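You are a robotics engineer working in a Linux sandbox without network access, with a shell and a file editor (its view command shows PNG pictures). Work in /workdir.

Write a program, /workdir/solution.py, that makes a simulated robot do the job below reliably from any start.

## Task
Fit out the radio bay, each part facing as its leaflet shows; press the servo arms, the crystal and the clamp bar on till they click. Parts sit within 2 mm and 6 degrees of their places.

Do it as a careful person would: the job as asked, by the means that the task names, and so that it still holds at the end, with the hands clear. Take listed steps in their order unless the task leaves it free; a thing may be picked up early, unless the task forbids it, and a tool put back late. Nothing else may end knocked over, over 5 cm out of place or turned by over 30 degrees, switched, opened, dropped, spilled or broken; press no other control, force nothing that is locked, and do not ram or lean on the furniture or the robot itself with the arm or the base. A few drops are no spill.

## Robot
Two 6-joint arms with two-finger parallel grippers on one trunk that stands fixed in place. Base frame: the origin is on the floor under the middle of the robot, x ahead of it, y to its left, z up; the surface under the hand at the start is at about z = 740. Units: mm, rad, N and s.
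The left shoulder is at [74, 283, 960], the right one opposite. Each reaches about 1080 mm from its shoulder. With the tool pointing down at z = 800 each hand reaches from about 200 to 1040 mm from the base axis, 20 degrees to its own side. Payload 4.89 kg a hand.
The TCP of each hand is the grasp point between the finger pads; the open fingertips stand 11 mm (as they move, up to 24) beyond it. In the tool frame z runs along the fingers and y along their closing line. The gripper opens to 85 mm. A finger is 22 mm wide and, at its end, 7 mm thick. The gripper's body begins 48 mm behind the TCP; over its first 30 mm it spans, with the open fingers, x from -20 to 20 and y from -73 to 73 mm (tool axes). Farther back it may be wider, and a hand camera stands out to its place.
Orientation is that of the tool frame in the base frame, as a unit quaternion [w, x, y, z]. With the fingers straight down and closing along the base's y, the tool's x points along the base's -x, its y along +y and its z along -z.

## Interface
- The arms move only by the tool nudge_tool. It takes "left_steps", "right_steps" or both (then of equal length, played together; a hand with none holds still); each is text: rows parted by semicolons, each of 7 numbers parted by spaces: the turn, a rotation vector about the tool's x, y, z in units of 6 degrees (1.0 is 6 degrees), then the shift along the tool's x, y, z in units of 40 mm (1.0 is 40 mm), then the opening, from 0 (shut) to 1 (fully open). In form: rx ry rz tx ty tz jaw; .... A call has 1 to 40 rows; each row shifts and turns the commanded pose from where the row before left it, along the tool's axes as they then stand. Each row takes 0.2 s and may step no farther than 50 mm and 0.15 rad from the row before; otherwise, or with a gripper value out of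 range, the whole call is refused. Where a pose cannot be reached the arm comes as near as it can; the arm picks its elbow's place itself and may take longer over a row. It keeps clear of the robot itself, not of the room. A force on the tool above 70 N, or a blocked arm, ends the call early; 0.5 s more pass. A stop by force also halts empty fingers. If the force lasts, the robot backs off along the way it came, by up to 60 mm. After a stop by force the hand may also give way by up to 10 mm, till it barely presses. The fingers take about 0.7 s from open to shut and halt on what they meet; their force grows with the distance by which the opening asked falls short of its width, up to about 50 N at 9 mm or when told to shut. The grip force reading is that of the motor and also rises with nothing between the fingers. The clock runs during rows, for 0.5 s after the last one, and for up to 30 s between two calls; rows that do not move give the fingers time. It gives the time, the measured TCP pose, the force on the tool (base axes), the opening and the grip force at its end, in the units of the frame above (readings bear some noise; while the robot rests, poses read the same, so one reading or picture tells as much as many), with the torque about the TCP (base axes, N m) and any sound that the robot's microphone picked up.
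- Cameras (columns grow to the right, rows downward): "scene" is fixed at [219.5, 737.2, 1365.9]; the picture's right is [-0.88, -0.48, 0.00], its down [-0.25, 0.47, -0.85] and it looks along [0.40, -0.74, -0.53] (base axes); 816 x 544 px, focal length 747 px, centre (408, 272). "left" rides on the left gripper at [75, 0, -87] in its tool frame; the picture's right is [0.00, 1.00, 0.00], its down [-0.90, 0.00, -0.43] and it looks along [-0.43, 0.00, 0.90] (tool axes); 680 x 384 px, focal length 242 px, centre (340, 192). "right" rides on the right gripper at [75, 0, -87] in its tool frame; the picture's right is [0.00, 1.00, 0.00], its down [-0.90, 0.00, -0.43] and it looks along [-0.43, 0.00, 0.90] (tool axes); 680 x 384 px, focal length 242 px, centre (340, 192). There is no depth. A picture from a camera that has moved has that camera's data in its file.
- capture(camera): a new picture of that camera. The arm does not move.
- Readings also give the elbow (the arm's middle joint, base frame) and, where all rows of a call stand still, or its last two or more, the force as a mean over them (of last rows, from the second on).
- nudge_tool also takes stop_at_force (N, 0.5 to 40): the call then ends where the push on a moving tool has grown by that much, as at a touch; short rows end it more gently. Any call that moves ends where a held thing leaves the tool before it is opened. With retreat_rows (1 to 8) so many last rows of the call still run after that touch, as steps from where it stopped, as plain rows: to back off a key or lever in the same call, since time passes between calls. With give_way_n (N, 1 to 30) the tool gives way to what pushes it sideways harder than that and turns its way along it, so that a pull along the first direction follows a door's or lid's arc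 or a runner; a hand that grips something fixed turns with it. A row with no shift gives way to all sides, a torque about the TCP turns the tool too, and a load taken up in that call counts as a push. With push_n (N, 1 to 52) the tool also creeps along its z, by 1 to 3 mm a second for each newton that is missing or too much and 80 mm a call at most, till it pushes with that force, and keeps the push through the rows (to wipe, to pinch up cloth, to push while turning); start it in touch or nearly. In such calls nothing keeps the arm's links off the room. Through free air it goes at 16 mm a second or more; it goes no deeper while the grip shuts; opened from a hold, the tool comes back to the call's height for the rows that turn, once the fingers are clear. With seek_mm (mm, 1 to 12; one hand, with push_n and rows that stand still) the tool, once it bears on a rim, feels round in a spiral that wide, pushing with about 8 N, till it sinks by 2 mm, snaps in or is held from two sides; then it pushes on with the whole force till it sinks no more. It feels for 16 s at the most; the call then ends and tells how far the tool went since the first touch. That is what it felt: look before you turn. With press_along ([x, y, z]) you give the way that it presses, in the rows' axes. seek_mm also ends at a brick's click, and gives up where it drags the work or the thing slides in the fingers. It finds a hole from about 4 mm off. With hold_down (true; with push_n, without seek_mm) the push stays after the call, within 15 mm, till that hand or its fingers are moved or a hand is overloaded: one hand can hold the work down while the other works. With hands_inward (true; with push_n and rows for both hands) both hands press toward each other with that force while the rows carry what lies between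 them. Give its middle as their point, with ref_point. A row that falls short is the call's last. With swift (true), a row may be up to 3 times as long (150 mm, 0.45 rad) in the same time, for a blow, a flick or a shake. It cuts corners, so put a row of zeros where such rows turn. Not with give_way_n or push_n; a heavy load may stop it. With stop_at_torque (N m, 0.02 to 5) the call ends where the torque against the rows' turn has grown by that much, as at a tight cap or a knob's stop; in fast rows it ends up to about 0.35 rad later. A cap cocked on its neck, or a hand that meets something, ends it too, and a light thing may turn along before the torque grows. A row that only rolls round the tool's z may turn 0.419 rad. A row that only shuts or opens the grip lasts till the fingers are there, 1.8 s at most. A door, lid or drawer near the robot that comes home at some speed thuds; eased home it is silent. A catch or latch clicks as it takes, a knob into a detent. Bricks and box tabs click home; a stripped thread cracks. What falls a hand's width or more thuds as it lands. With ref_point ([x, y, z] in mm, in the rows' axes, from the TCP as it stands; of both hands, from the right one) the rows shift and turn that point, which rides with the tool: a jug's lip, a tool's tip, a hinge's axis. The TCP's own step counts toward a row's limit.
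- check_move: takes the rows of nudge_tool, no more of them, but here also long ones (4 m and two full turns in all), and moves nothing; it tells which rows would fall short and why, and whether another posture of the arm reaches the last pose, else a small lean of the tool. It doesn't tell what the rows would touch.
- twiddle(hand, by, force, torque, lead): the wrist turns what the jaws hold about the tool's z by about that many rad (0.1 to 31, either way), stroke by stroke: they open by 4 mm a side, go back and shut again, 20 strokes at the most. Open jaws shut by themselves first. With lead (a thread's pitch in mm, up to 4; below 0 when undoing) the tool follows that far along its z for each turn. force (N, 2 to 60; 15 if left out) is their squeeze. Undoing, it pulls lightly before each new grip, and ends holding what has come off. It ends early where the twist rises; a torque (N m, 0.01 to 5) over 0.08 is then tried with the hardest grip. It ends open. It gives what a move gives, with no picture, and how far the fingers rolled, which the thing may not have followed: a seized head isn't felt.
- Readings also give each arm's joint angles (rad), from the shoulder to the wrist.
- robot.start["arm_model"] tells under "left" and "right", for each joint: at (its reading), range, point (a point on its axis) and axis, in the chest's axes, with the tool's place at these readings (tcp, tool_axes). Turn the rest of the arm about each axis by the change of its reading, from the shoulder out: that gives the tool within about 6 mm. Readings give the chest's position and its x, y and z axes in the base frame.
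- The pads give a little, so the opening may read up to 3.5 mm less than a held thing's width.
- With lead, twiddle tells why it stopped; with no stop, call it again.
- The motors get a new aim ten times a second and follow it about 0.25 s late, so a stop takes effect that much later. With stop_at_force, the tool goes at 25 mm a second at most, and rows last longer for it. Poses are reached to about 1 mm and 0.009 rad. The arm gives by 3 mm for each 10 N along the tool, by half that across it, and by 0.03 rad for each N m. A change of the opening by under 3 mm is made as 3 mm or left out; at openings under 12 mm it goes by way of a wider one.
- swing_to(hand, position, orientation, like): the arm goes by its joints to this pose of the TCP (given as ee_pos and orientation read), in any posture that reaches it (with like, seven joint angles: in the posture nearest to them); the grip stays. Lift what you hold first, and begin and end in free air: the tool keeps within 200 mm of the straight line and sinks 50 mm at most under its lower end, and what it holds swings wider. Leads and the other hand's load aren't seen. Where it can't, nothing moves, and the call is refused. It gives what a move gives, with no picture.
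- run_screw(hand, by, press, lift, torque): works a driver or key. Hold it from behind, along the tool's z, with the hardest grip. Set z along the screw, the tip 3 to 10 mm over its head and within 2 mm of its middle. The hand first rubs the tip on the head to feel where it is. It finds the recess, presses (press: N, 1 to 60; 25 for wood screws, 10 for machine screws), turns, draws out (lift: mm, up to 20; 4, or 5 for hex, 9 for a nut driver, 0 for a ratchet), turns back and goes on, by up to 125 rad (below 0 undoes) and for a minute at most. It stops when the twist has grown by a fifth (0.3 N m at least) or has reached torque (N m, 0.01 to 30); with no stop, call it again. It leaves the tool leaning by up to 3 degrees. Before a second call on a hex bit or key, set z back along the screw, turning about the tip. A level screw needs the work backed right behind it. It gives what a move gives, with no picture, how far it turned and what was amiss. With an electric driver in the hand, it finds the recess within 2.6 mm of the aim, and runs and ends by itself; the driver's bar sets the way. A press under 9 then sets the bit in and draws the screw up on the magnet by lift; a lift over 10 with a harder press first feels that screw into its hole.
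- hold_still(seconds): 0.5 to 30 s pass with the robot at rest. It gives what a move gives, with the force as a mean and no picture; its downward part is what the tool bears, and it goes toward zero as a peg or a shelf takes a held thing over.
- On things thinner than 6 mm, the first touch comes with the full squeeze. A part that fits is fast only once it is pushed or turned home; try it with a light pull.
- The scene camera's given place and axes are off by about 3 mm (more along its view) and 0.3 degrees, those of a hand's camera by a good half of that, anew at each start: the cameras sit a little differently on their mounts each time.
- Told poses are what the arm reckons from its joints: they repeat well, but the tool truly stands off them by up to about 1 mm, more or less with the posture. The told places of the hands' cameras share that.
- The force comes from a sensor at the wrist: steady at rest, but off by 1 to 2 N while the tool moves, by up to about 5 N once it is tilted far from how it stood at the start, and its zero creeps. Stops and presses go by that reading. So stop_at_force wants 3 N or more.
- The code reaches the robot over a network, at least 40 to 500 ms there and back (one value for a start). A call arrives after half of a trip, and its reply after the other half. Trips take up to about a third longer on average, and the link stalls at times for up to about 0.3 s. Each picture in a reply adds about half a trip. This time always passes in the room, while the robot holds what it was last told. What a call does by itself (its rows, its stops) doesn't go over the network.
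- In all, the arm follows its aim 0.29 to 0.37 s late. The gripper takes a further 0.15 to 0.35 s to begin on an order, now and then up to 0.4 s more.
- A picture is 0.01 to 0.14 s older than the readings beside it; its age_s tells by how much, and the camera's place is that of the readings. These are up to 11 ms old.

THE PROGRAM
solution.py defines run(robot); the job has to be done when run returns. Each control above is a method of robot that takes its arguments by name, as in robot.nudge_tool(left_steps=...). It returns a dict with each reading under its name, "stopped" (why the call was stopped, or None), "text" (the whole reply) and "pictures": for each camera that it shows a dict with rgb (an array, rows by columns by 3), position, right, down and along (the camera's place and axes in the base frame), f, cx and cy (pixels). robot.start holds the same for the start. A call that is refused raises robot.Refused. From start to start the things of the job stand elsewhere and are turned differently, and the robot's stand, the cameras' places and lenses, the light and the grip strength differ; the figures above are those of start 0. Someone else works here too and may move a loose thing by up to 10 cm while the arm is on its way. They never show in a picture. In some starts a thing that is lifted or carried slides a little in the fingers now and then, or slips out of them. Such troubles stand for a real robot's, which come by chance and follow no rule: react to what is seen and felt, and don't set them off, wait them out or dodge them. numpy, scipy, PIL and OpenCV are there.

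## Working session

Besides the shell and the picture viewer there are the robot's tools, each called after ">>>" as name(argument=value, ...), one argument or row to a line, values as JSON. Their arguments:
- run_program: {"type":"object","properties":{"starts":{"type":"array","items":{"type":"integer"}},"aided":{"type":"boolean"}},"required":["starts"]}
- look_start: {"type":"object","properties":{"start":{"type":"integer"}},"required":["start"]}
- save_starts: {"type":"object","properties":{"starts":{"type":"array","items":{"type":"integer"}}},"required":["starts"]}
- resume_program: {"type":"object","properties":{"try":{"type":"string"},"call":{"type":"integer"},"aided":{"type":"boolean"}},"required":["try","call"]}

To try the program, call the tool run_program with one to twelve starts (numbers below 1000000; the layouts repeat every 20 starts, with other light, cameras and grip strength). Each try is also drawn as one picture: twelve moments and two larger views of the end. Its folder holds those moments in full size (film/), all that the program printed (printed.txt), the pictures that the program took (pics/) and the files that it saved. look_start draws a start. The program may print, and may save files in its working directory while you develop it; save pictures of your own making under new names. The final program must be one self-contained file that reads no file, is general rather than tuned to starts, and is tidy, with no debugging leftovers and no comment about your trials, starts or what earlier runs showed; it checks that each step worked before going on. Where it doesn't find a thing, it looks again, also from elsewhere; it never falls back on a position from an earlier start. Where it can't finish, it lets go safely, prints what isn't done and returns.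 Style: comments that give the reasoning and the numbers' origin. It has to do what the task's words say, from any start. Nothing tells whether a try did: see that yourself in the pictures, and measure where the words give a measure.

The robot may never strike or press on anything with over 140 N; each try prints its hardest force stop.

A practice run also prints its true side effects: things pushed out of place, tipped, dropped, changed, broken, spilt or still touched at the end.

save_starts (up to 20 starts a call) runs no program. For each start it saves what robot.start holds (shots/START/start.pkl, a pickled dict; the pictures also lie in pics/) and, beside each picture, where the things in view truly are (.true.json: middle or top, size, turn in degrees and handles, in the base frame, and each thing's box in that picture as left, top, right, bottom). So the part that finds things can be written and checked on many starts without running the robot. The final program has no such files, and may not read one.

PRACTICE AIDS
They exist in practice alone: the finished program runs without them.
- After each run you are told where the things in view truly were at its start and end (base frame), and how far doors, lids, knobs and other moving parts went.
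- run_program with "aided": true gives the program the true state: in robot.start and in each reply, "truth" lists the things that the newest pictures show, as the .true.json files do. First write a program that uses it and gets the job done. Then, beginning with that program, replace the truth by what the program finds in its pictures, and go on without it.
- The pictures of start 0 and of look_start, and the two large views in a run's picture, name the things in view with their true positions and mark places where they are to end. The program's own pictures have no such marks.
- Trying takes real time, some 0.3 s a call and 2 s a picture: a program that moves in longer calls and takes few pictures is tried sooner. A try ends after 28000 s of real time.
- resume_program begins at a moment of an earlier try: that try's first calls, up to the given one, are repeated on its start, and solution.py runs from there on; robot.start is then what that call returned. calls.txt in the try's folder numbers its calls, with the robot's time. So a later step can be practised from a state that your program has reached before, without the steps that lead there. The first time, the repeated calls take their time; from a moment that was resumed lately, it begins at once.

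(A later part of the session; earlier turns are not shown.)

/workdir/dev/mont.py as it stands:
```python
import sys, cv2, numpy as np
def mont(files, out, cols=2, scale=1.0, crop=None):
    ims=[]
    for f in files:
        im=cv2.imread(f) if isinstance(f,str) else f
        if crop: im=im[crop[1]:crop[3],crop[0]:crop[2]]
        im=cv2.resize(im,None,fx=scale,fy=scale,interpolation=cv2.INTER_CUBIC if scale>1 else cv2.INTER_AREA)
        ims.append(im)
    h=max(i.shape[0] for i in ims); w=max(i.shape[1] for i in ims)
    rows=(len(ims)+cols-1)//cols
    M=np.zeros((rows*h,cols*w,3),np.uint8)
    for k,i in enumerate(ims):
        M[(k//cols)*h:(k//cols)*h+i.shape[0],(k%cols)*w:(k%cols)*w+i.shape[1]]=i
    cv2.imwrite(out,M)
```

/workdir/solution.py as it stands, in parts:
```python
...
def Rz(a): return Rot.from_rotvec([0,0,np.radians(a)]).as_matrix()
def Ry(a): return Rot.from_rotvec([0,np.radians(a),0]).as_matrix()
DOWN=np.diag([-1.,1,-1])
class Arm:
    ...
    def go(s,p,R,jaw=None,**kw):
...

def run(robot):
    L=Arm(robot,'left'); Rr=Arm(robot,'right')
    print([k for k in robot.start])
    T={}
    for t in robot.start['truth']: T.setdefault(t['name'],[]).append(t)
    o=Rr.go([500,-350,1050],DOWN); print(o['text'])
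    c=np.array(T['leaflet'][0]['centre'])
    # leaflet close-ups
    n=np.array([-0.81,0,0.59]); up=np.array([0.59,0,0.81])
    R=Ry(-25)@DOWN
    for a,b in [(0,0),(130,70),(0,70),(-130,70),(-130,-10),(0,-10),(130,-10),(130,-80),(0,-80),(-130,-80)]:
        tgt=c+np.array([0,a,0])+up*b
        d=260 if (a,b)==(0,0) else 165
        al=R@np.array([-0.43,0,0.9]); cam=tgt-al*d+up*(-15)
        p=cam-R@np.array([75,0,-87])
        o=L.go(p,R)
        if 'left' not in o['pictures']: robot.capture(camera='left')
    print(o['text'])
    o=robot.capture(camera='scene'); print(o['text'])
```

```bash
cd /workdir; ls -R runs | head -60; cat runs/002_start2/calls.txt | cut -c1-200; head -30 runs/002_start2/printed.txt; python3 -c "
import sys,glob,cv2; sys.path.insert(0,'dev')
from mont import *
fs=sorted(glob.glob('runs/002_start2/pics/*left.png'))
print(fs)
ims=[cv2.imread(f)[::-1,::-1] for f in fs[-10:]]
mont(ims[:4],'dev/m1.png',2,1.4)
mont(ims[4:],'dev/m2.png',2,1.4)
"
```

```text
runs:
002_start2

runs/002_start2:
calls.txt
film
film.png
pics
printed.txt
solution.py

runs/002_start2/film:
00_0s.png
01_0s.png
02_6s.png
03_6s.png
04_12s.png
05_12s.png
06_17s.png
07_17s.png
08_21s.png
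09_21s.png
10_22s.png
11_22s.png

runs/002_start2/pics:
000_left.json
000_left.png
000_right.json
000_right.png
000_scene.json
000_scene.png
003_left.json
003_left.png
006_left.json
006_left.png
008_left.json
008_left.png
010_left.json
010_left.png
013_left.json
013_left.png
015_left.json
015_left.png
017_left.json
017_left.png
020_left.json
020_left.png
022_left.json
022_left.png
024_left.json
024_left.png
025_scene.json
025_scene.png
1 2.0 s nudge_tool
2 4.2 s nudge_tool
3 4.4 s capture
4 6.3 s nudge_tool
5 6.5 s capture
6 8.2 s nudge_tool
7 8.4 s capture
8 10.3 s nudge_tool
9 10.4 s capture
10 11.8 s nudge_tool
11 12.0 s capture
12 13.7 s nudge_tool
13 13.9 s capture
14 15.6 s nudge_tool
15 15.8 s capture
16 17.1 s nudge_tool
17 17.3 s capture
18 19.0 s nudge_tool
19 19.2 s capture
20 20.9 s nudge_tool
21 21.1 s capture
22 21.3 s capture
['stopped', 'text', 't', 'left_ee_pos', 'left_orientation', 'left_wrist_force', 'left_torque', 'left_finger_gap', 'left_grasp_force', 'left_joint angles', 'left_elbow', 'right_ee_pos', 'right_orientation', 'right_wrist_force', 'right_torque', 'right_finger_gap', 'right_grasp_force', 'right_joint angles', 'right_elbow', 'chest position', 'chest axes', 'truth', 'pictures', 'arm_model']
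go [ 500. -350. 1050.] n 6 err [-0.1 -0.3  0.3] [ 0.004 -0.002  0.   ] None [] t 2.0 real 1.3
t: 2.0
left_ee_pos: [677.1, 240.3, 1053.0]
left_orientation: [0.0, 0.0, 1.0, 0.0]
left_wrist_force: [0.0, 0.1, -0.1]
left_torque: [-0.01, -0.01, -0.01]
left_finger_gap: 85.2
left_grasp_force: 0.1
left_joint angles: [0.073, 0.342, 0.0, 1.398, 1.738, 1.571, 0.073]
left_elbow: [201.1, 403.2, 1360.1]
right_ee_pos: [499.9, -350.3, 1050.3]
right_orientation: [0.001, 0.0, 1.0, 0.002]
right_wrist_force: [-0.2, 0.5, -0.4]
right_torque: [-0.08, 0.0, -0.01]
right_finger_gap: 85.2
right_grasp_force: 0.1
right_joint angles: [-0.15, -0.136, 0.0, 1.936, 1.799, 1.567, -0.15]
right_elbow: [3.8, -404.0, 1381.0]
right joints allow a turn about the tool's z of: [3.142, -2.793]
chest position: [0.1, 0.1, 960.1]
chest axes: [[1.0, -0.0001, 0.0], [0.0001, 1.0, 0.0], [0.0, 0.0, 1.0]]
go [769.67298896  19.         978.52489266] n 7 err [-0.07  0.5  -0.42] [0.0035 0.0031 0.0028] None [] t 4.2 real 1.3
go [884.12952344 149.         974.99953286] n 5 err [ 0.17 -0.2   0.2 ] [-0.0085 -0.0012 -0.008 ] None [] t 6.3 real 1.1
go [884.12952344  19.         974.99953286] n 4 err [-0.03 -0.9  -0.9 ] [ 0.0054 -0.0012  0.0033] None [] t 8.2 real 1.0
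go [ 884.12952344 -111.          974.99953286] n 4 err [-0.13  0.4  -0.4 ] [-0.0009 -0.0032  0.0039] None [] t 10.3 real 1.1
go [ 836.92952344 -111.          910.19953286] n 2 err [0.47 0.   1.3 ] [ 0.0009 -0.0051 -0.0039] None [] t 11.8 real 0.7
go [836.92952344  19.         910.19953286] n 4 err [-0.23  0.5  -0.1 ] [-0.0009  0.0051  0.0039] None [] t 13.7 real 0.9
go [836.92952344 149.         910.19953286] n 4 err [ 0.37  0.   -0.2 ] [-0.0022  0.0031 -0.0087] None [] t 15.6 real 0.9
go [795.62952344 149.         853.49953286] n 2 err [ 0.27 -0.5   0.  ] [-0.0009  0.0031  0.0039] None [] t 17.1 real 0.7
['runs/002_start2/pics/000_left.png', 'runs/002_start2/pics/003_left.png', 'runs/002_start2/pics/006_left.png', 'runs/002_start2/pics/008_left.png', 'runs/002_start2/pics/010_left.png', 'runs/002_start2/pics/013_left.png', 'runs/002_start2/pics/015_left.png', 'runs/002_start2/pics/017_left.png', 'runs/002_start2/pics/020_left.png', 'runs/002_start2/pics/022_left.png', 'runs/002_start2/pics/024_left.png']
```

View /workdir/dev/m1.png

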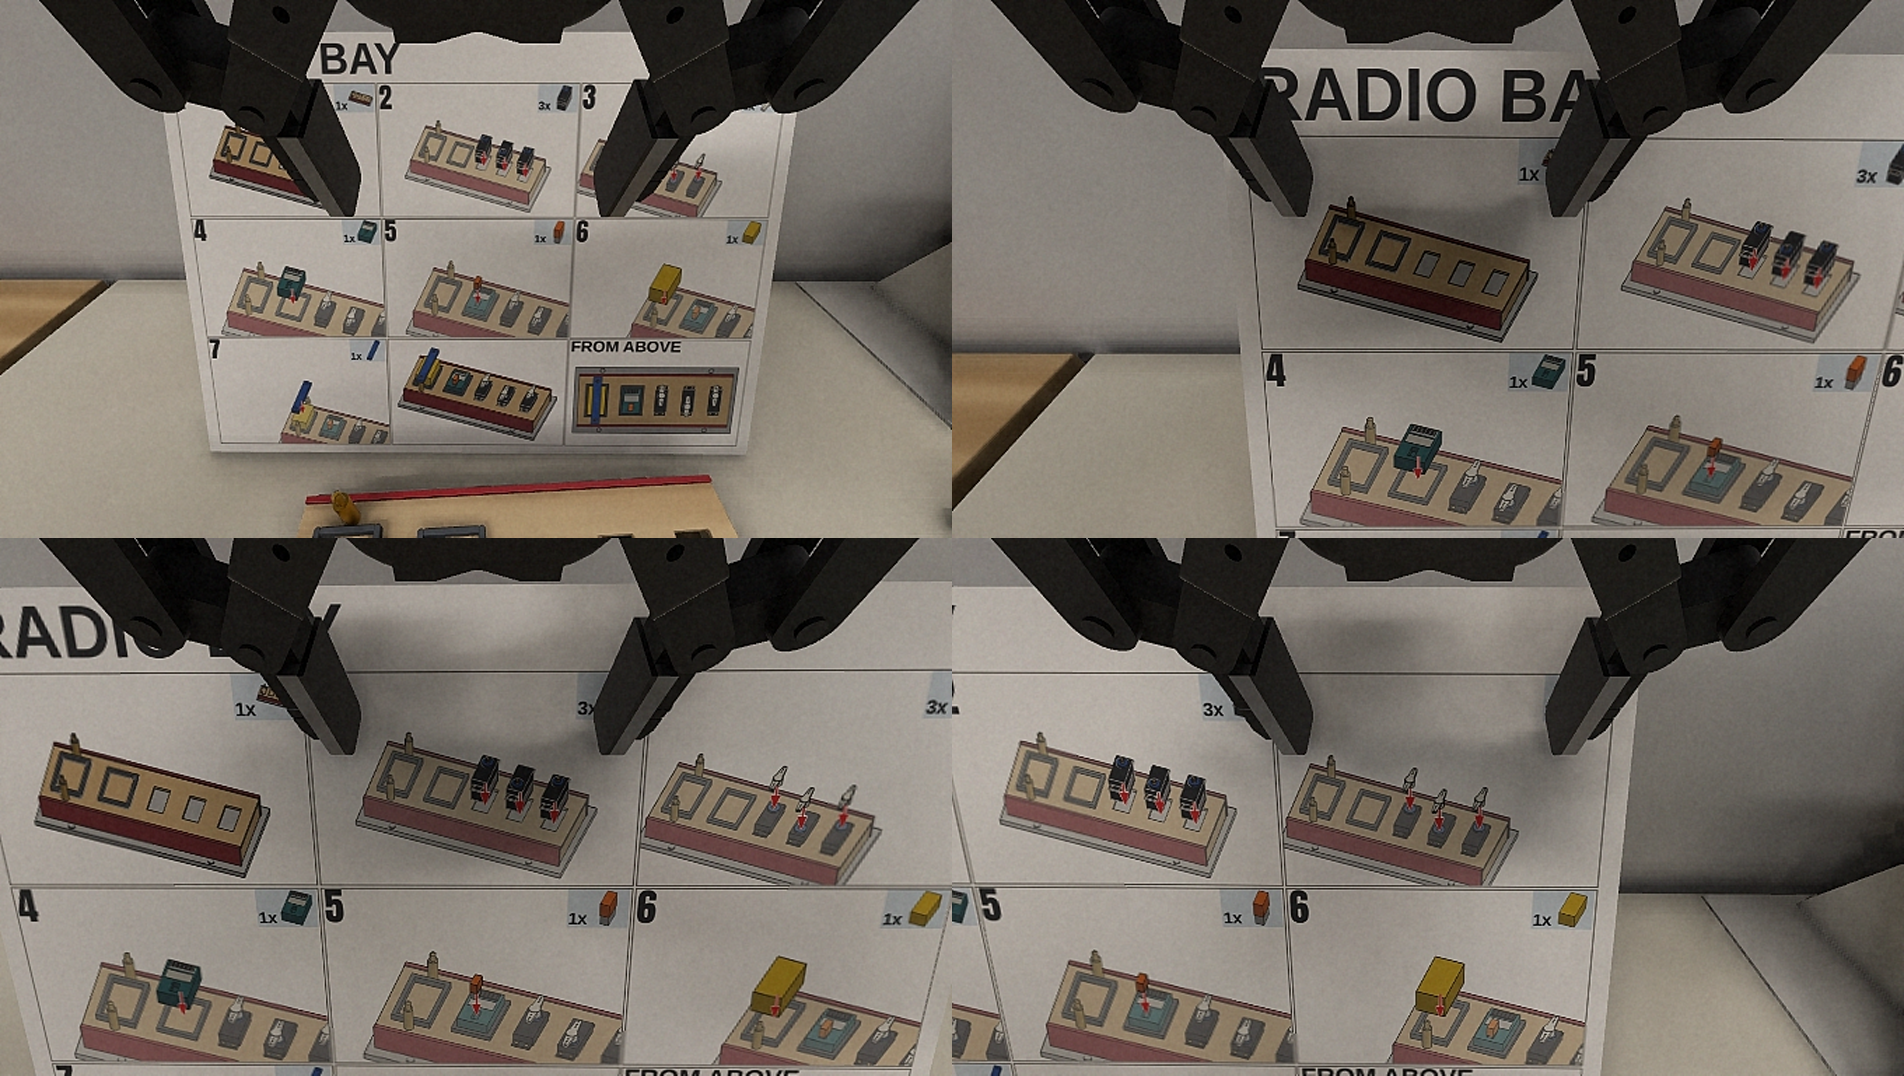

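View /workdir/dev/m2.png

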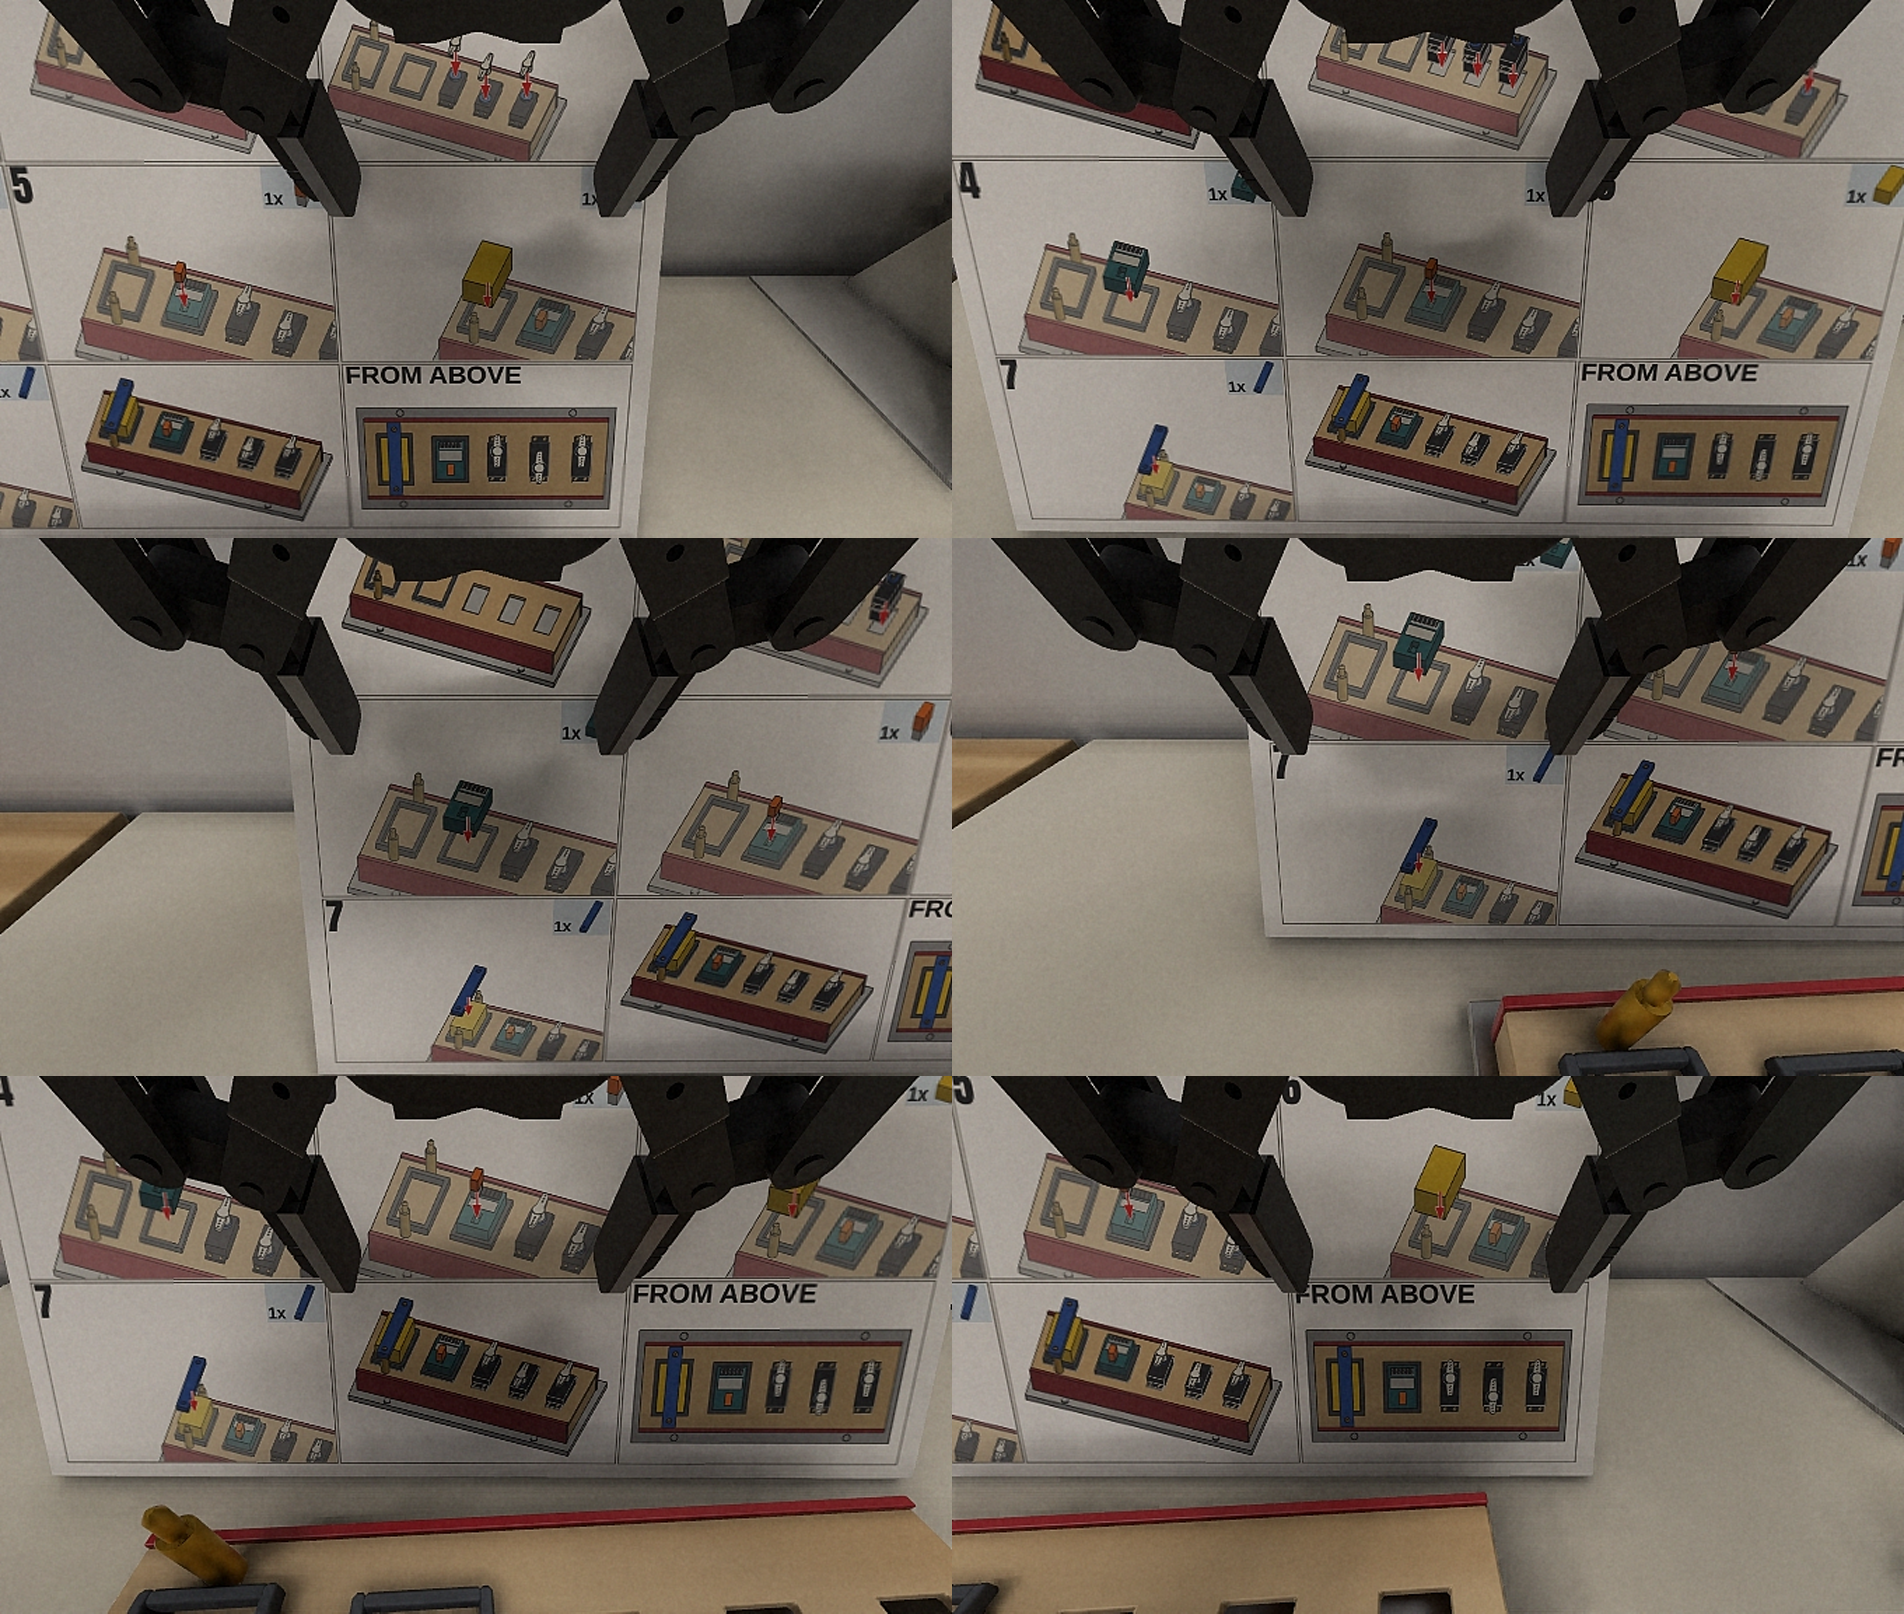

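```bash
cd /workdir; python3 -c "
import sys,glob,cv2,json,pickle; sys.path.insert(0,'dev')
from mont import *
im=cv2.imread('runs/002_start2/pics/024_left.png')[::-1,::-1]
mont([im],'dev/m1.png',1,4.5,(50,140,460,280))
import numpy as np
out=[]
for i in range(20):
    d=pickle.load(open(f'shots/{i}/start.pkl','rb'))
    c=d['pictures']['scene']
    im=c['rgb'][:,:,::-1].copy()
    # find the 'from above' panel by template-free trick: warp a guessed plane
    T={}
    for cc in ['scene','left','right']:
        for t in json.load(open(f'shots/{i}/pics/000_{cc}.true.json'))['things']: T[t['name']]=t
    tx=T['green scrap tray']['centre']; bay=T['radio bay']['centre']
    foot=np.array([tx[0]+185,tx[1]+330,740.])
    up=np.array([0.53,0,0.85])
    u,v=np.meshgrid(np.arange(100,-330,-0.9),np.arange(150,-30,-0.9))
    P=foot+u[...,None]*np.array([0,1,0])+v[...,None]*up-c['position']
    z=P@c['along']
    w=cv2.remap(im,(P@c['right']/z*c['f']+c['cx']).astype('f4'),(P@c['down']/z*c['f']+c['cy']).astype('f4'),cv2.INTER_CUBIC)
    cv2.putText(w,str(i),(5,20),0,0.7,(0,0,255),2)
    out.append(w)
mont(out,'dev/m2.png',4)
"
```

```text
(no output)
```

View /workdir/dev/m1.png

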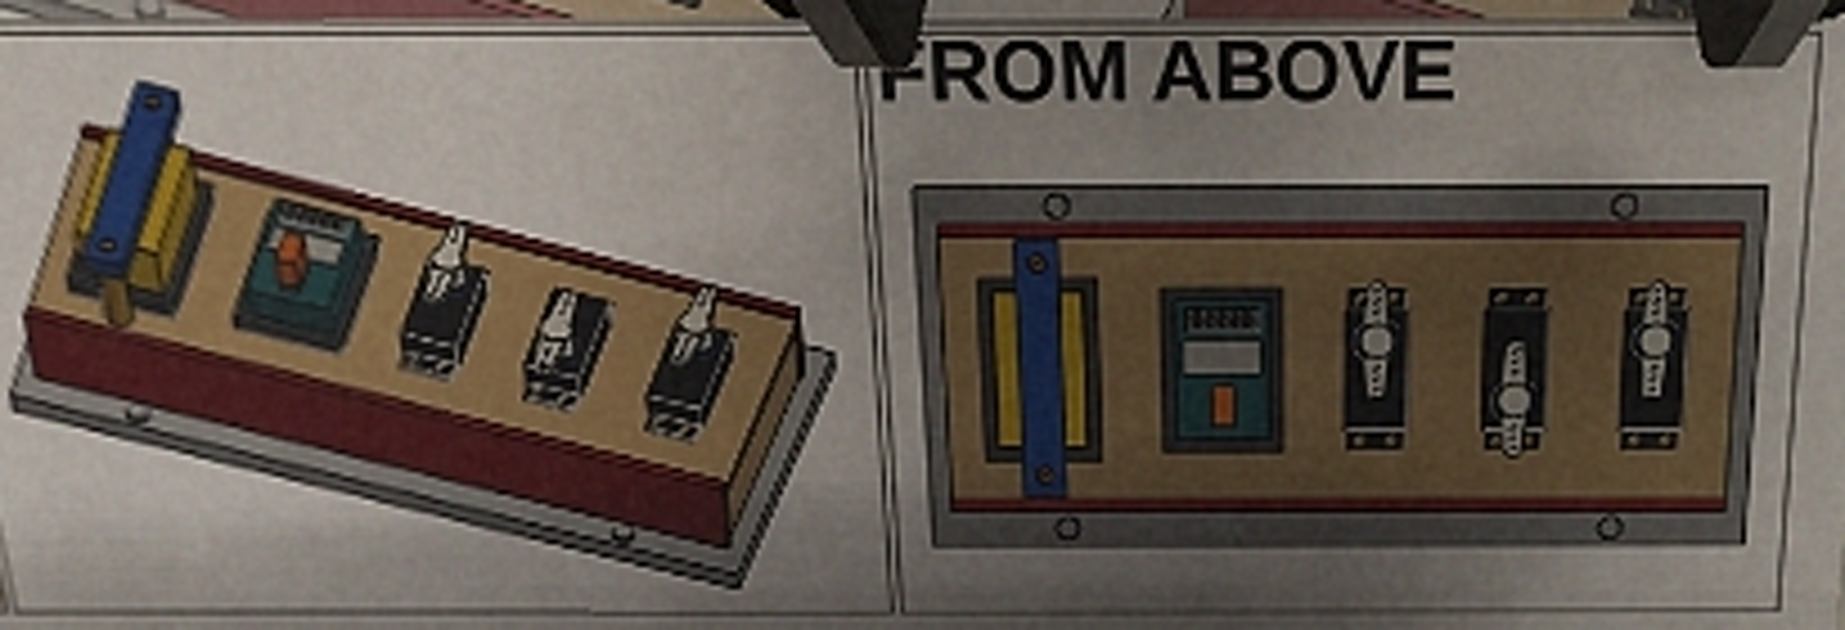

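View /workdir/dev/m2.png

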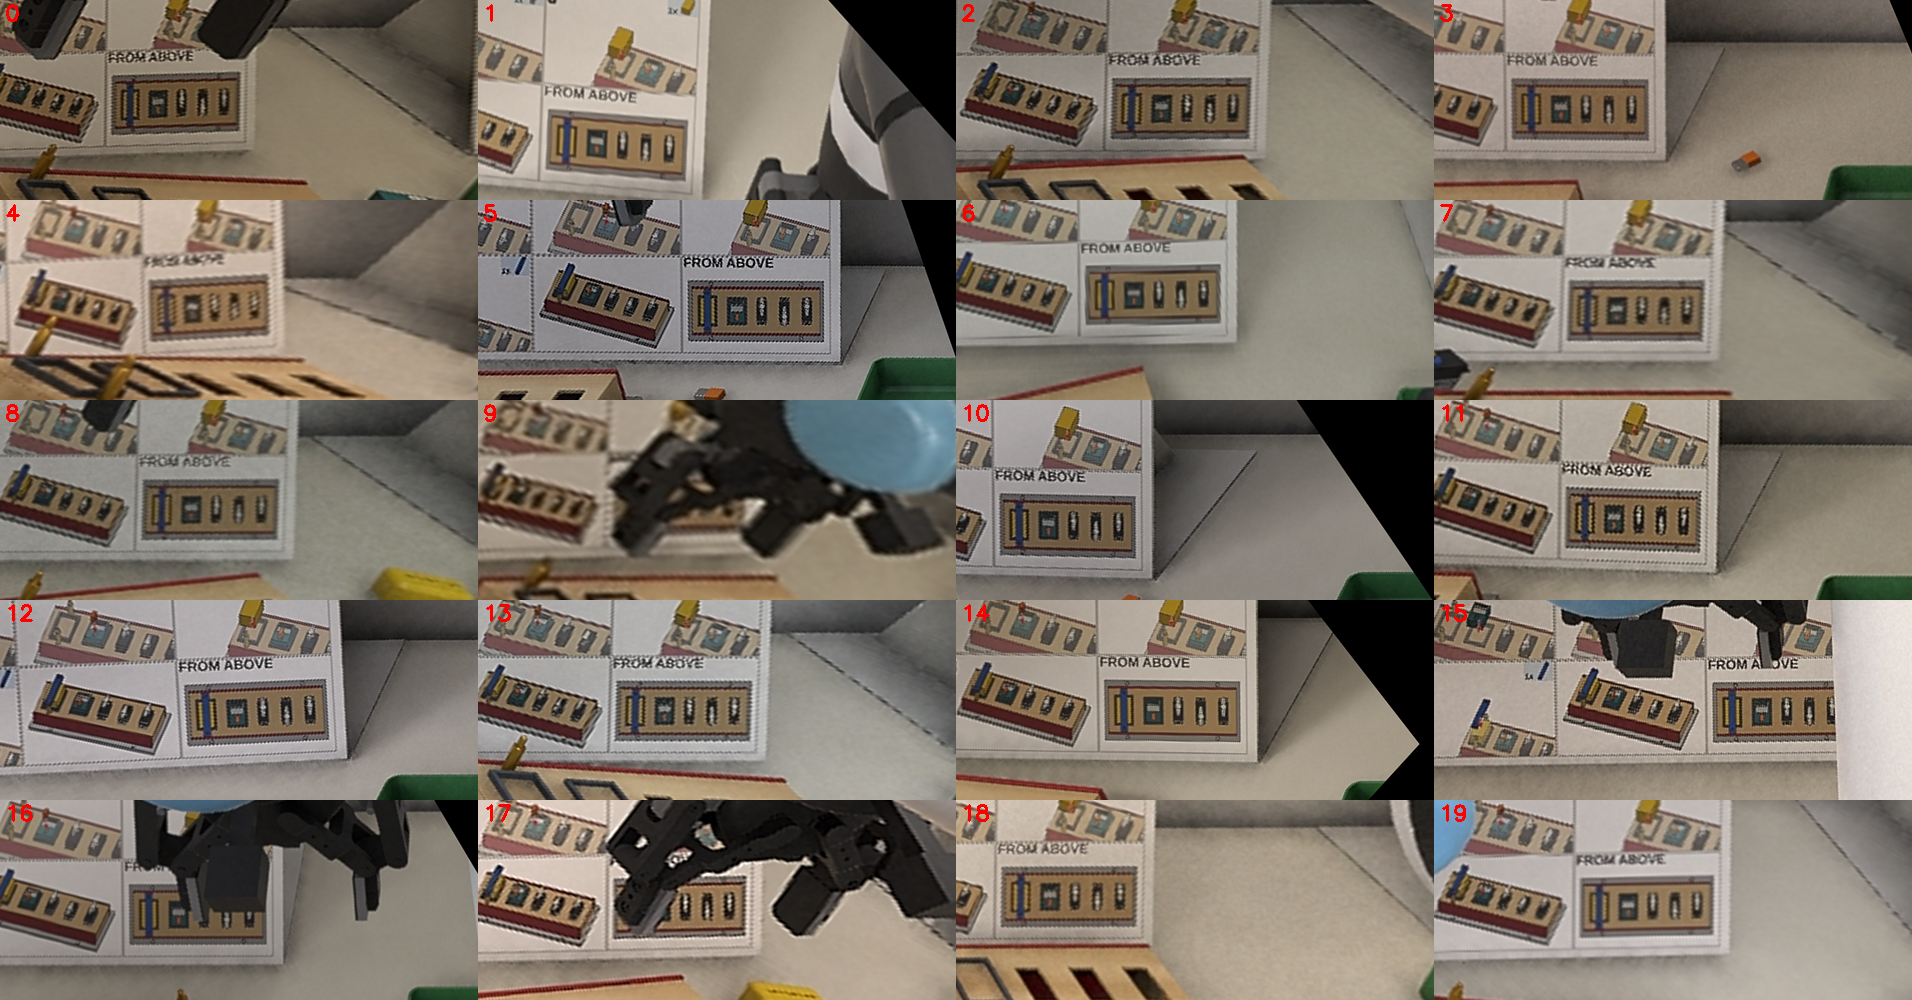

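```bash
cd /workdir; python3 - <<'E'
s=open('solution.py').read()
s=s[:s.index('def run(robot)')]
open('dev/base0.py','w').write(s)
s+='''
def run(robot):
    L=Arm(robot,'left'); Rr=Arm(robot,'right')
    T={}
    for t in robot.start['truth']: T.setdefault(t['name'],[]).append(t)
    print(robot.start['truth'])
    o=Rr.go([450,-450,1050],DOWN)
    log=[]
    def look(name,tgt,yaw,d,pitch=0):
        R=Rz(yaw)@Ry(pitch)@DOWN
        al=R@np.array([-0.43,0,0.9]); cam=np.array(tgt)-al*d
        p=cam-R@np.array([75,0,-87])
        o=L.go(p,R)
        c=robot.capture(camera='left')
        log.append((name,o,c))
    b=np.array(T['radio bay'][0]['centre'])
    for yaw in (0,90,-90):
        look('bay',b,yaw,230)
        for dy in (95,30,-30,-90):
            look('bay',b+[0,dy,10],yaw,165 if dy>50 else 140)
    look('bay',b+[0,60,0],0,200,-25)
    look('bay',b+[0,-60,0],0,200,-25)
    L.go([560,100,900],DOWN)
    for name in ('standard servo','radio receiver','receiver pack','receiver crystal','clamp bar','servo arm'):
        t=T[name][0]; c=np.array(t['centre']); c[2]=t['foot_top_z'][1]
        y0=(t['yaw']+45)%90-45
        L.go([c[0],c[1],850],DOWN)
        for yaw,pitch in ((y0,0),(y0,25),(y0,-25),(y0+90,-25),(y0+90,0),(y0-90,0),(y0-90,-25)):
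            look(name,c,yaw,{0:135,25:150,-25:150}[pitch],pitch)
        L.go([c[0],c[1],850],DOWN)
    t=T['small parts board'][0]; c=np.array(t['centre'])
    for yaw in (0,90,-90):
        look('board',c,yaw,200)
        look('board',c+[0,-20,0],yaw,145)
    pickle.dump(log,open('log.pkl','wb'))
'''
open('solution.py','w').write(s)
E
```

```text
(no output)
```

>>> run_program(
  starts=[2],
  aided=true,
)

```text
start 2: the program ran to its end; ended at 200 s after 144 calls; force stops 0; side effects: none; picture: runs/003_start2/film.png
truly, at the start (base frame, mm): radio bay middle [695.0, -6.0, 781.0], turned -87.0 degrees; standard servo middle [434.0, 195.0, 762.0], turned -119.0 degrees; standard servo middle [409.0, 19.0, 762.0], turned 36.0 degrees; standard servo middle [448.0, 306.0, 762.0], turned -32.0 degrees; radio receiver middle [566.0, -142.0, 750.0], turned -107.0 degrees; receiver pack middle [469.0, -85.0, 754.0], turned -146.0 degrees; servo arm middle [536.0, 172.0, 765.0], turned -90.0 degrees; servo arm middle [536.0, 137.0, 765.0], turned -90.0 degrees; servo arm middle [536.0, 102.0, 765.0], turned -90.0 degrees; receiver crystal middle [635.0, 277.0, 743.0], turned -2.0 degrees; clamp bar middle [535.0, 7.0, 762.0], turned -90.0 degrees; leaflet middle [874.0, 19.0, 873.0], turned -90.0 degrees; small parts board middle [536.0, 90.0, 752.0], turned -90.0 degrees; green scrap tray middle [600.0, -360.0, 757.0], turned -90.0 degrees
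truly, at the end (base frame, mm): radio bay middle [695.0, -6.0, 781.0], turned -87.0 degrees; standard servo middle [434.0, 195.0, 762.0], turned -119.0 degrees; standard servo middle [409.0, 19.0, 762.0], turned 36.0 degrees; standard servo middle [448.0, 306.0, 762.0], turned -32.0 degrees; radio receiver middle [566.0, -142.0, 750.0], turned -107.0 degrees; receiver pack middle [469.0, -85.0, 754.0], turned -146.0 degrees; servo arm middle [536.0, 172.0, 765.0], turned -90.0 degrees; servo arm middle [536.0, 137.0, 765.0], turned -90.0 degrees; servo arm middle [536.0, 102.0, 765.0], turned -90.0 degrees; receiver crystal middle [635.0, 277.0, 743.0], turned -2.0 degrees; clamp bar middle [535.0, 7.0, 762.0], turned -90.0 degrees; small parts board middle [536.0, 90.0, 752.0], turned -90.0 degrees; spinner cone middle [640.0, -590.0, 894.0], turned -90.0 degrees; broken propeller middle [640.0, -583.0, 859.0], turned -90.0 degrees; drive plate middle [640.0, -590.0, 850.0], turned -90.0 degrees; leaflet middle [874.0, 19.0, 873.0], turned -90.0 degrees
.002 -0.002] None [] t 138.6 real 1.4
go [551.95   7.   800.5 ] n 2 err [0.05 0.4  0.1 ] [0.002 0.    0.008] None [] t 139.8 real 0.8
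go [564.80190833   7.         805.06528203] n 4 err [0.1  0.3  0.53] [-0.0024 -0.0007 -0.0015] None [] t 141.7 real 1.0
go [524.2305552    7.         813.94026553] n 7 err [-0.23 -0.8  -0.14] [-0.002   0.0007 -0.0004] None [] t 144.2 real 1.4
go [535.          -3.7694448  813.94026553] n 12 err [ 0.1   0.77 -0.24] [0.0042 0.0014 0.0003] None [] t 147.7 real 1.8
go [535.    23.95 800.5 ] n 4 err [ 0.3  -0.75  0.4 ] [-0.0028  0.      0.    ] None [] t 149.6 real 0.9
go [535.    -9.95 800.5 ] n 23 err [ 0.6   0.55 -0.3 ] [ 0.0028  0.0028 -0.0057] None [] t 155.3 real 2.9
go [535.          17.7694448  813.94026553] n 4 err [-1.1  -0.07  0.96] [-0.0015 -0.0041  0.0009] None [] t 157.2 real 0.9
go [535.   7. 850.] n 12 err [ 0.5 -0.1 -1.1] [0.002 0.002 0.002] None [] t 160.7 real 1.7
go [536. 172. 850.] n 5 err [ 0.2  0.3 -0.4] [-0.006  0.    -0.002] None [] t 162.5 real 1.0
go [552.95 172.   803.5 ] n 2 err [-0.05  0.2   0.  ] [ 0.002 -0.002 -0.002] None [] t 163.7 real 0.7
go [565.80190833 172.         808.06528203] n 4 err [-0.7  -0.1   0.63] [0.0013 0.0051 0.0059] None [] t 165.6 real 1.0
go [525.2305552  172.         816.94026553] n 7 err [ 0.57  0.2  -0.34] [-0.002   0.0007 -0.0004] None [] t 168.1 real 1.4
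go [536.         161.2305552  816.94026553] n 12 err [-0.5  -0.33 -0.64] [ 0.0042 -0.0048  0.0018] None [] t 171.6 real 2.2
go [536.   188.95 803.5 ] n 4 err [0.1  0.15 0.3 ] [-0.0071 -0.0014  0.    ] None [] t 173.5 real 1.1
go [536.   155.05 803.5 ] n 23 err [-0.2  -0.65  0.2 ] [ 0.0057  0.0028 -0.0085] None [] t 179.2 real 3.7
go [536.         182.7694448  816.94026553] n 4 err [0.4  0.23 0.16] [ 0.0002 -0.0031 -0.0008] None [] t 181.1 real 1.1
go [536. 172. 850.] n 12 err [-0.4  0.4 -0.3] [-0.004  0.002  0.006] None [] t 184.6 real 2.1
go [525.  90. 845.] n 3 err [ 0.4 -0.6 -0.3] [ 0.002  0.002 -0.004] None [] t 186.0 real 1.0
go [548.65  70.   795.5 ] n 2 err [ 0.15  1.   -0.4 ] [0.    0.004 0.006] None [] t 187.7 real 0.8
go [536.  79. 845.] n 12 err [ 0.2 -0.4  0.8] [ 0.0014 -0.0042 -0.0014] None [] t 191.1 real 2.1
go [536.    82.65 795.5 ] n 2 err [-0.4   0.05  0.2 ] [-0.0042  0.0014 -0.0057] None [] t 192.6 real 0.8
go [536. 101. 845.] n 23 err [ 0.2 -0.2 -0.7] [ 0.0014 -0.0014  0.0028] None [] t 198.3 real 3.6
go [536.    57.35 795.5 ] n 2 err [-0.6  -0.05 -0.6 ] [0.0057 0.     0.0071] None [] t 199.8 real 0.9
```

```bash
cd /workdir; ls runs/003_start2; head -c 1500 runs/003_start2/printed.txt; python3 -c "
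import sys,glob,cv2,pickle; sys.path.insert(0,'dev')
from mont import *
log=pickle.load(open('runs/003_start2/log.pkl','rb'))
print(log[0][2].keys(), {k:v for k,v in log[0][2]['pictures']['left'].items() if k!='rgb'})
ims=[c['pictures']['left']['rgb'][::-1,::-1,::-1] for n,o,c in log if n=='bay']
mont([ims[i] for i in (0,1,2,3,5,6,15,16)],'dev/m1.png',2,1.4)
"
```

```text
calls.txt
film
film.png
log.pkl
pics
printed.txt
solution.py
[{'name': 'radio bay', 'centre': [695.0, -6.0, 781.0], 'size': [270.0, 120.0, 83.0], 'yaw': -87.0, 'tilt': 0, 'foot_top_z': [740.0, 823.0]}, {'name': 'standard servo', 'centre': [434.0, 195.0, 762.0], 'size': [20.0, 54.0, 45.0], 'yaw': -119.0, 'tilt': 0, 'foot_top_z': [740.0, 785.0]}, {'name': 'standard servo', 'centre': [409.0, 19.0, 762.0], 'size': [20.0, 54.0, 45.0], 'yaw': 36.0, 'tilt': 0, 'foot_top_z': [740.0, 785.0]}, {'name': 'standard servo', 'centre': [448.0, 306.0, 762.0], 'size': [20.0, 54.0, 45.0], 'yaw': -32.0, 'tilt': 0, 'foot_top_z': [740.0, 785.0]}, {'name': 'radio receiver', 'centre': [566.0, -142.0, 750.0], 'size': [30.0, 46.0, 20.0], 'yaw': -107.0, 'tilt': 0, 'foot_top_z': [740.0, 759.0]}, {'name': 'receiver pack', 'centre': [469.0, -85.0, 754.0], 'size': [29.0, 52.0, 29.0], 'yaw': -146.0, 'tilt': 0, 'foot_top_z': [740.0, 769.0]}, {'name': 'servo arm', 'centre': [536.0, 172.0, 765.0], 'size': [12.0, 38.0, 10.0], 'yaw': -90.0, 'tilt': 0, 'foot_top_z': [760.0, 769.0]}, {'name': 'servo arm', 'centre': [536.0, 137.0, 765.0], 'size': [12.0, 38.0, 10.0], 'yaw': -90.0, 'tilt': 0, 'foot_top_z': [760.0, 769.0]}, {'name': 'servo arm', 'centre': [536.0, 102.0, 765.0], 'size': [12.0, 38.0, 10.0], 'yaw': -90.0, 'tilt': 0, 'foot_top_z': [760.0, 769.0]}, {'name': 'receiver crystal', 'centre': [635.0, 277.0, 743.0], 'size': [7.0, 14.0, 23.0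], 'yaw': -2.0, 'tilt': 90, 'foot_top_z': [740.0, 747.0]}, {'name': 'clamp bar', 'centre': [535.0, 7.0, 762.0], 'size': [14.0, 86.0, 8.dict_keys(['stopped', 'text', 'taken', 'truth', 'pictures']) {'position': array([594.5,  -6.3, 988.2]), 'right': array([-7.e-04,  1.e+00, -7.e-04]), 'down': array([0.9032, 0.001 , 0.4292]), 'along': array([ 4.292e-01, -4.000e-04, -9.032e-01]), 'f': 242.3, 'cx': 340.0, 'cy': 192.0, 'age_s': 0.121}
```

View /workdir/dev/m1.png

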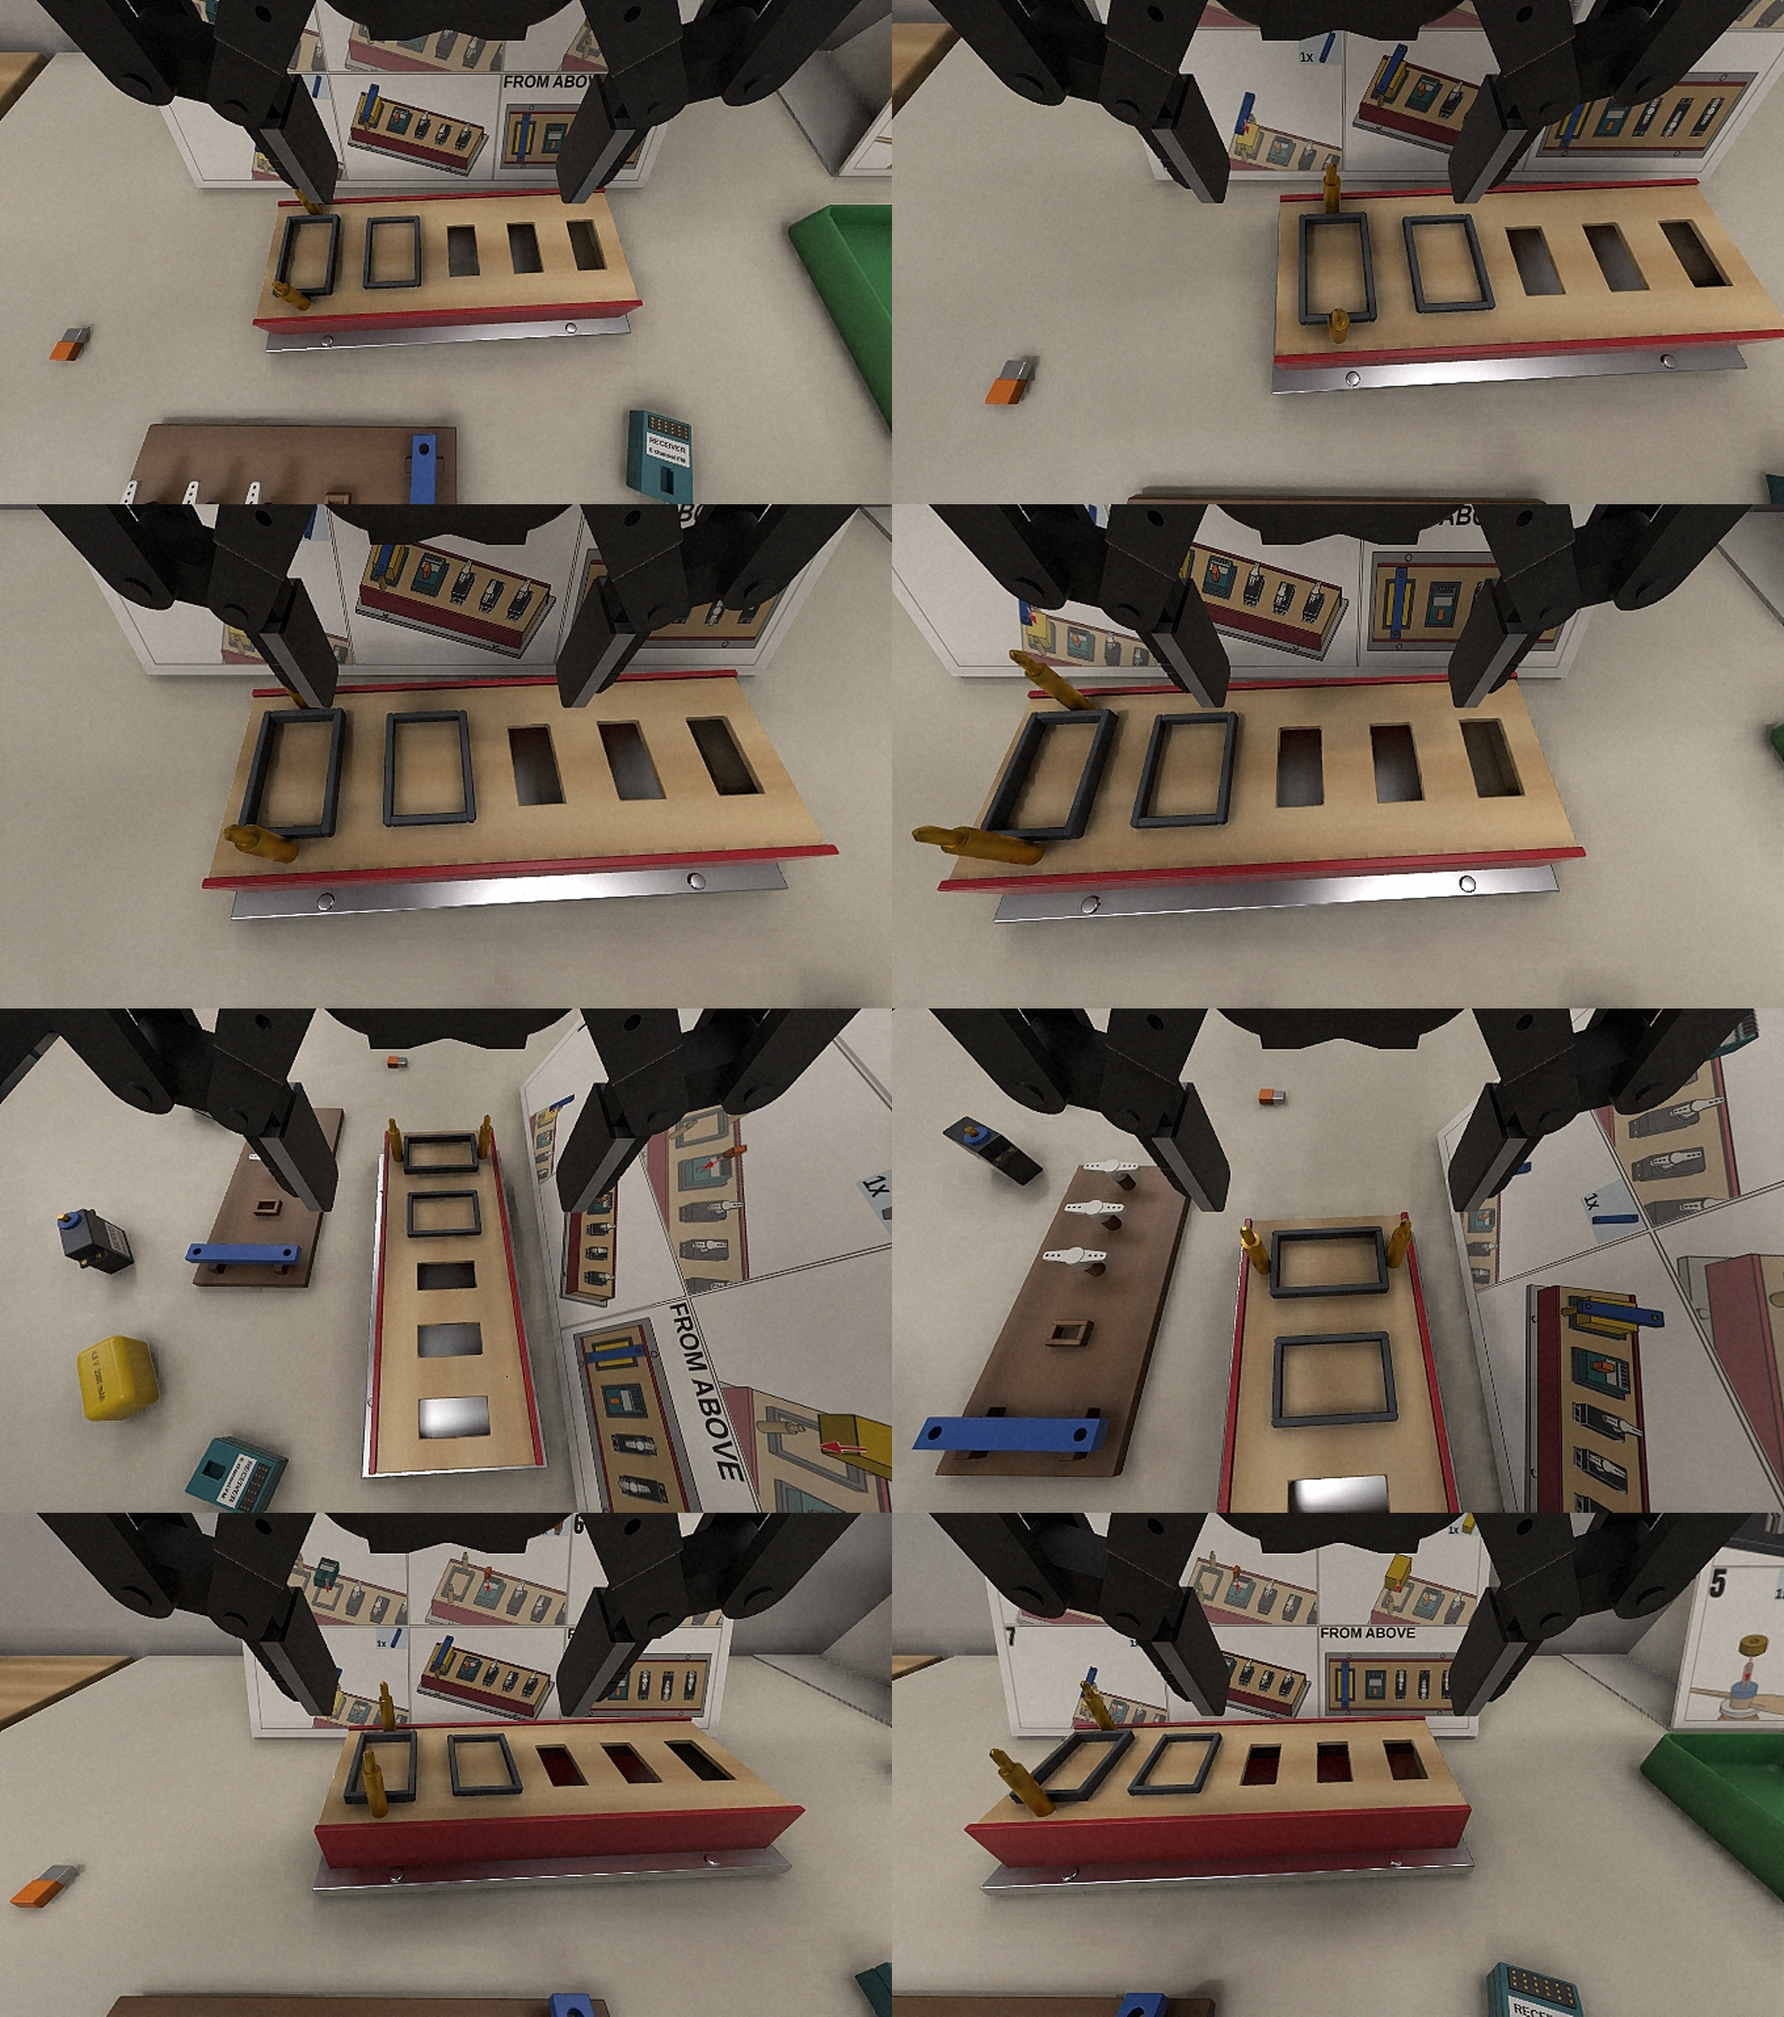

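```bash
cd /workdir; python3 -c "
import sys,glob,cv2,pickle; sys.path.insert(0,'dev')
from mont import *
log=pickle.load(open('runs/003_start2/log.pkl','rb'))
ims=[]
for name in ('standard servo','radio receiver','receiver pack'):
    l=[c['pictures']['left']['rgb'][::-1,::-1,::-1] for n,o,c in log if n==name]
    ims+=[l[i] for i in (0,1,2,3,4)]
mont(ims,'dev/m1.png',5,2.7,(270,130,410,290))
ims=[]
for name in ('receiver crystal','servo arm','clamp bar'):
    l=[c['pictures']['left']['rgb'][::-1,::-1,::-1] for n,o,c in log if n==name]
    ims+=[l[i] for i in (0,1,2,3,4)]
mont(ims,'dev/m2.png',5,3.2,(280,140,400,250))
"
```

```text
(no output)
```

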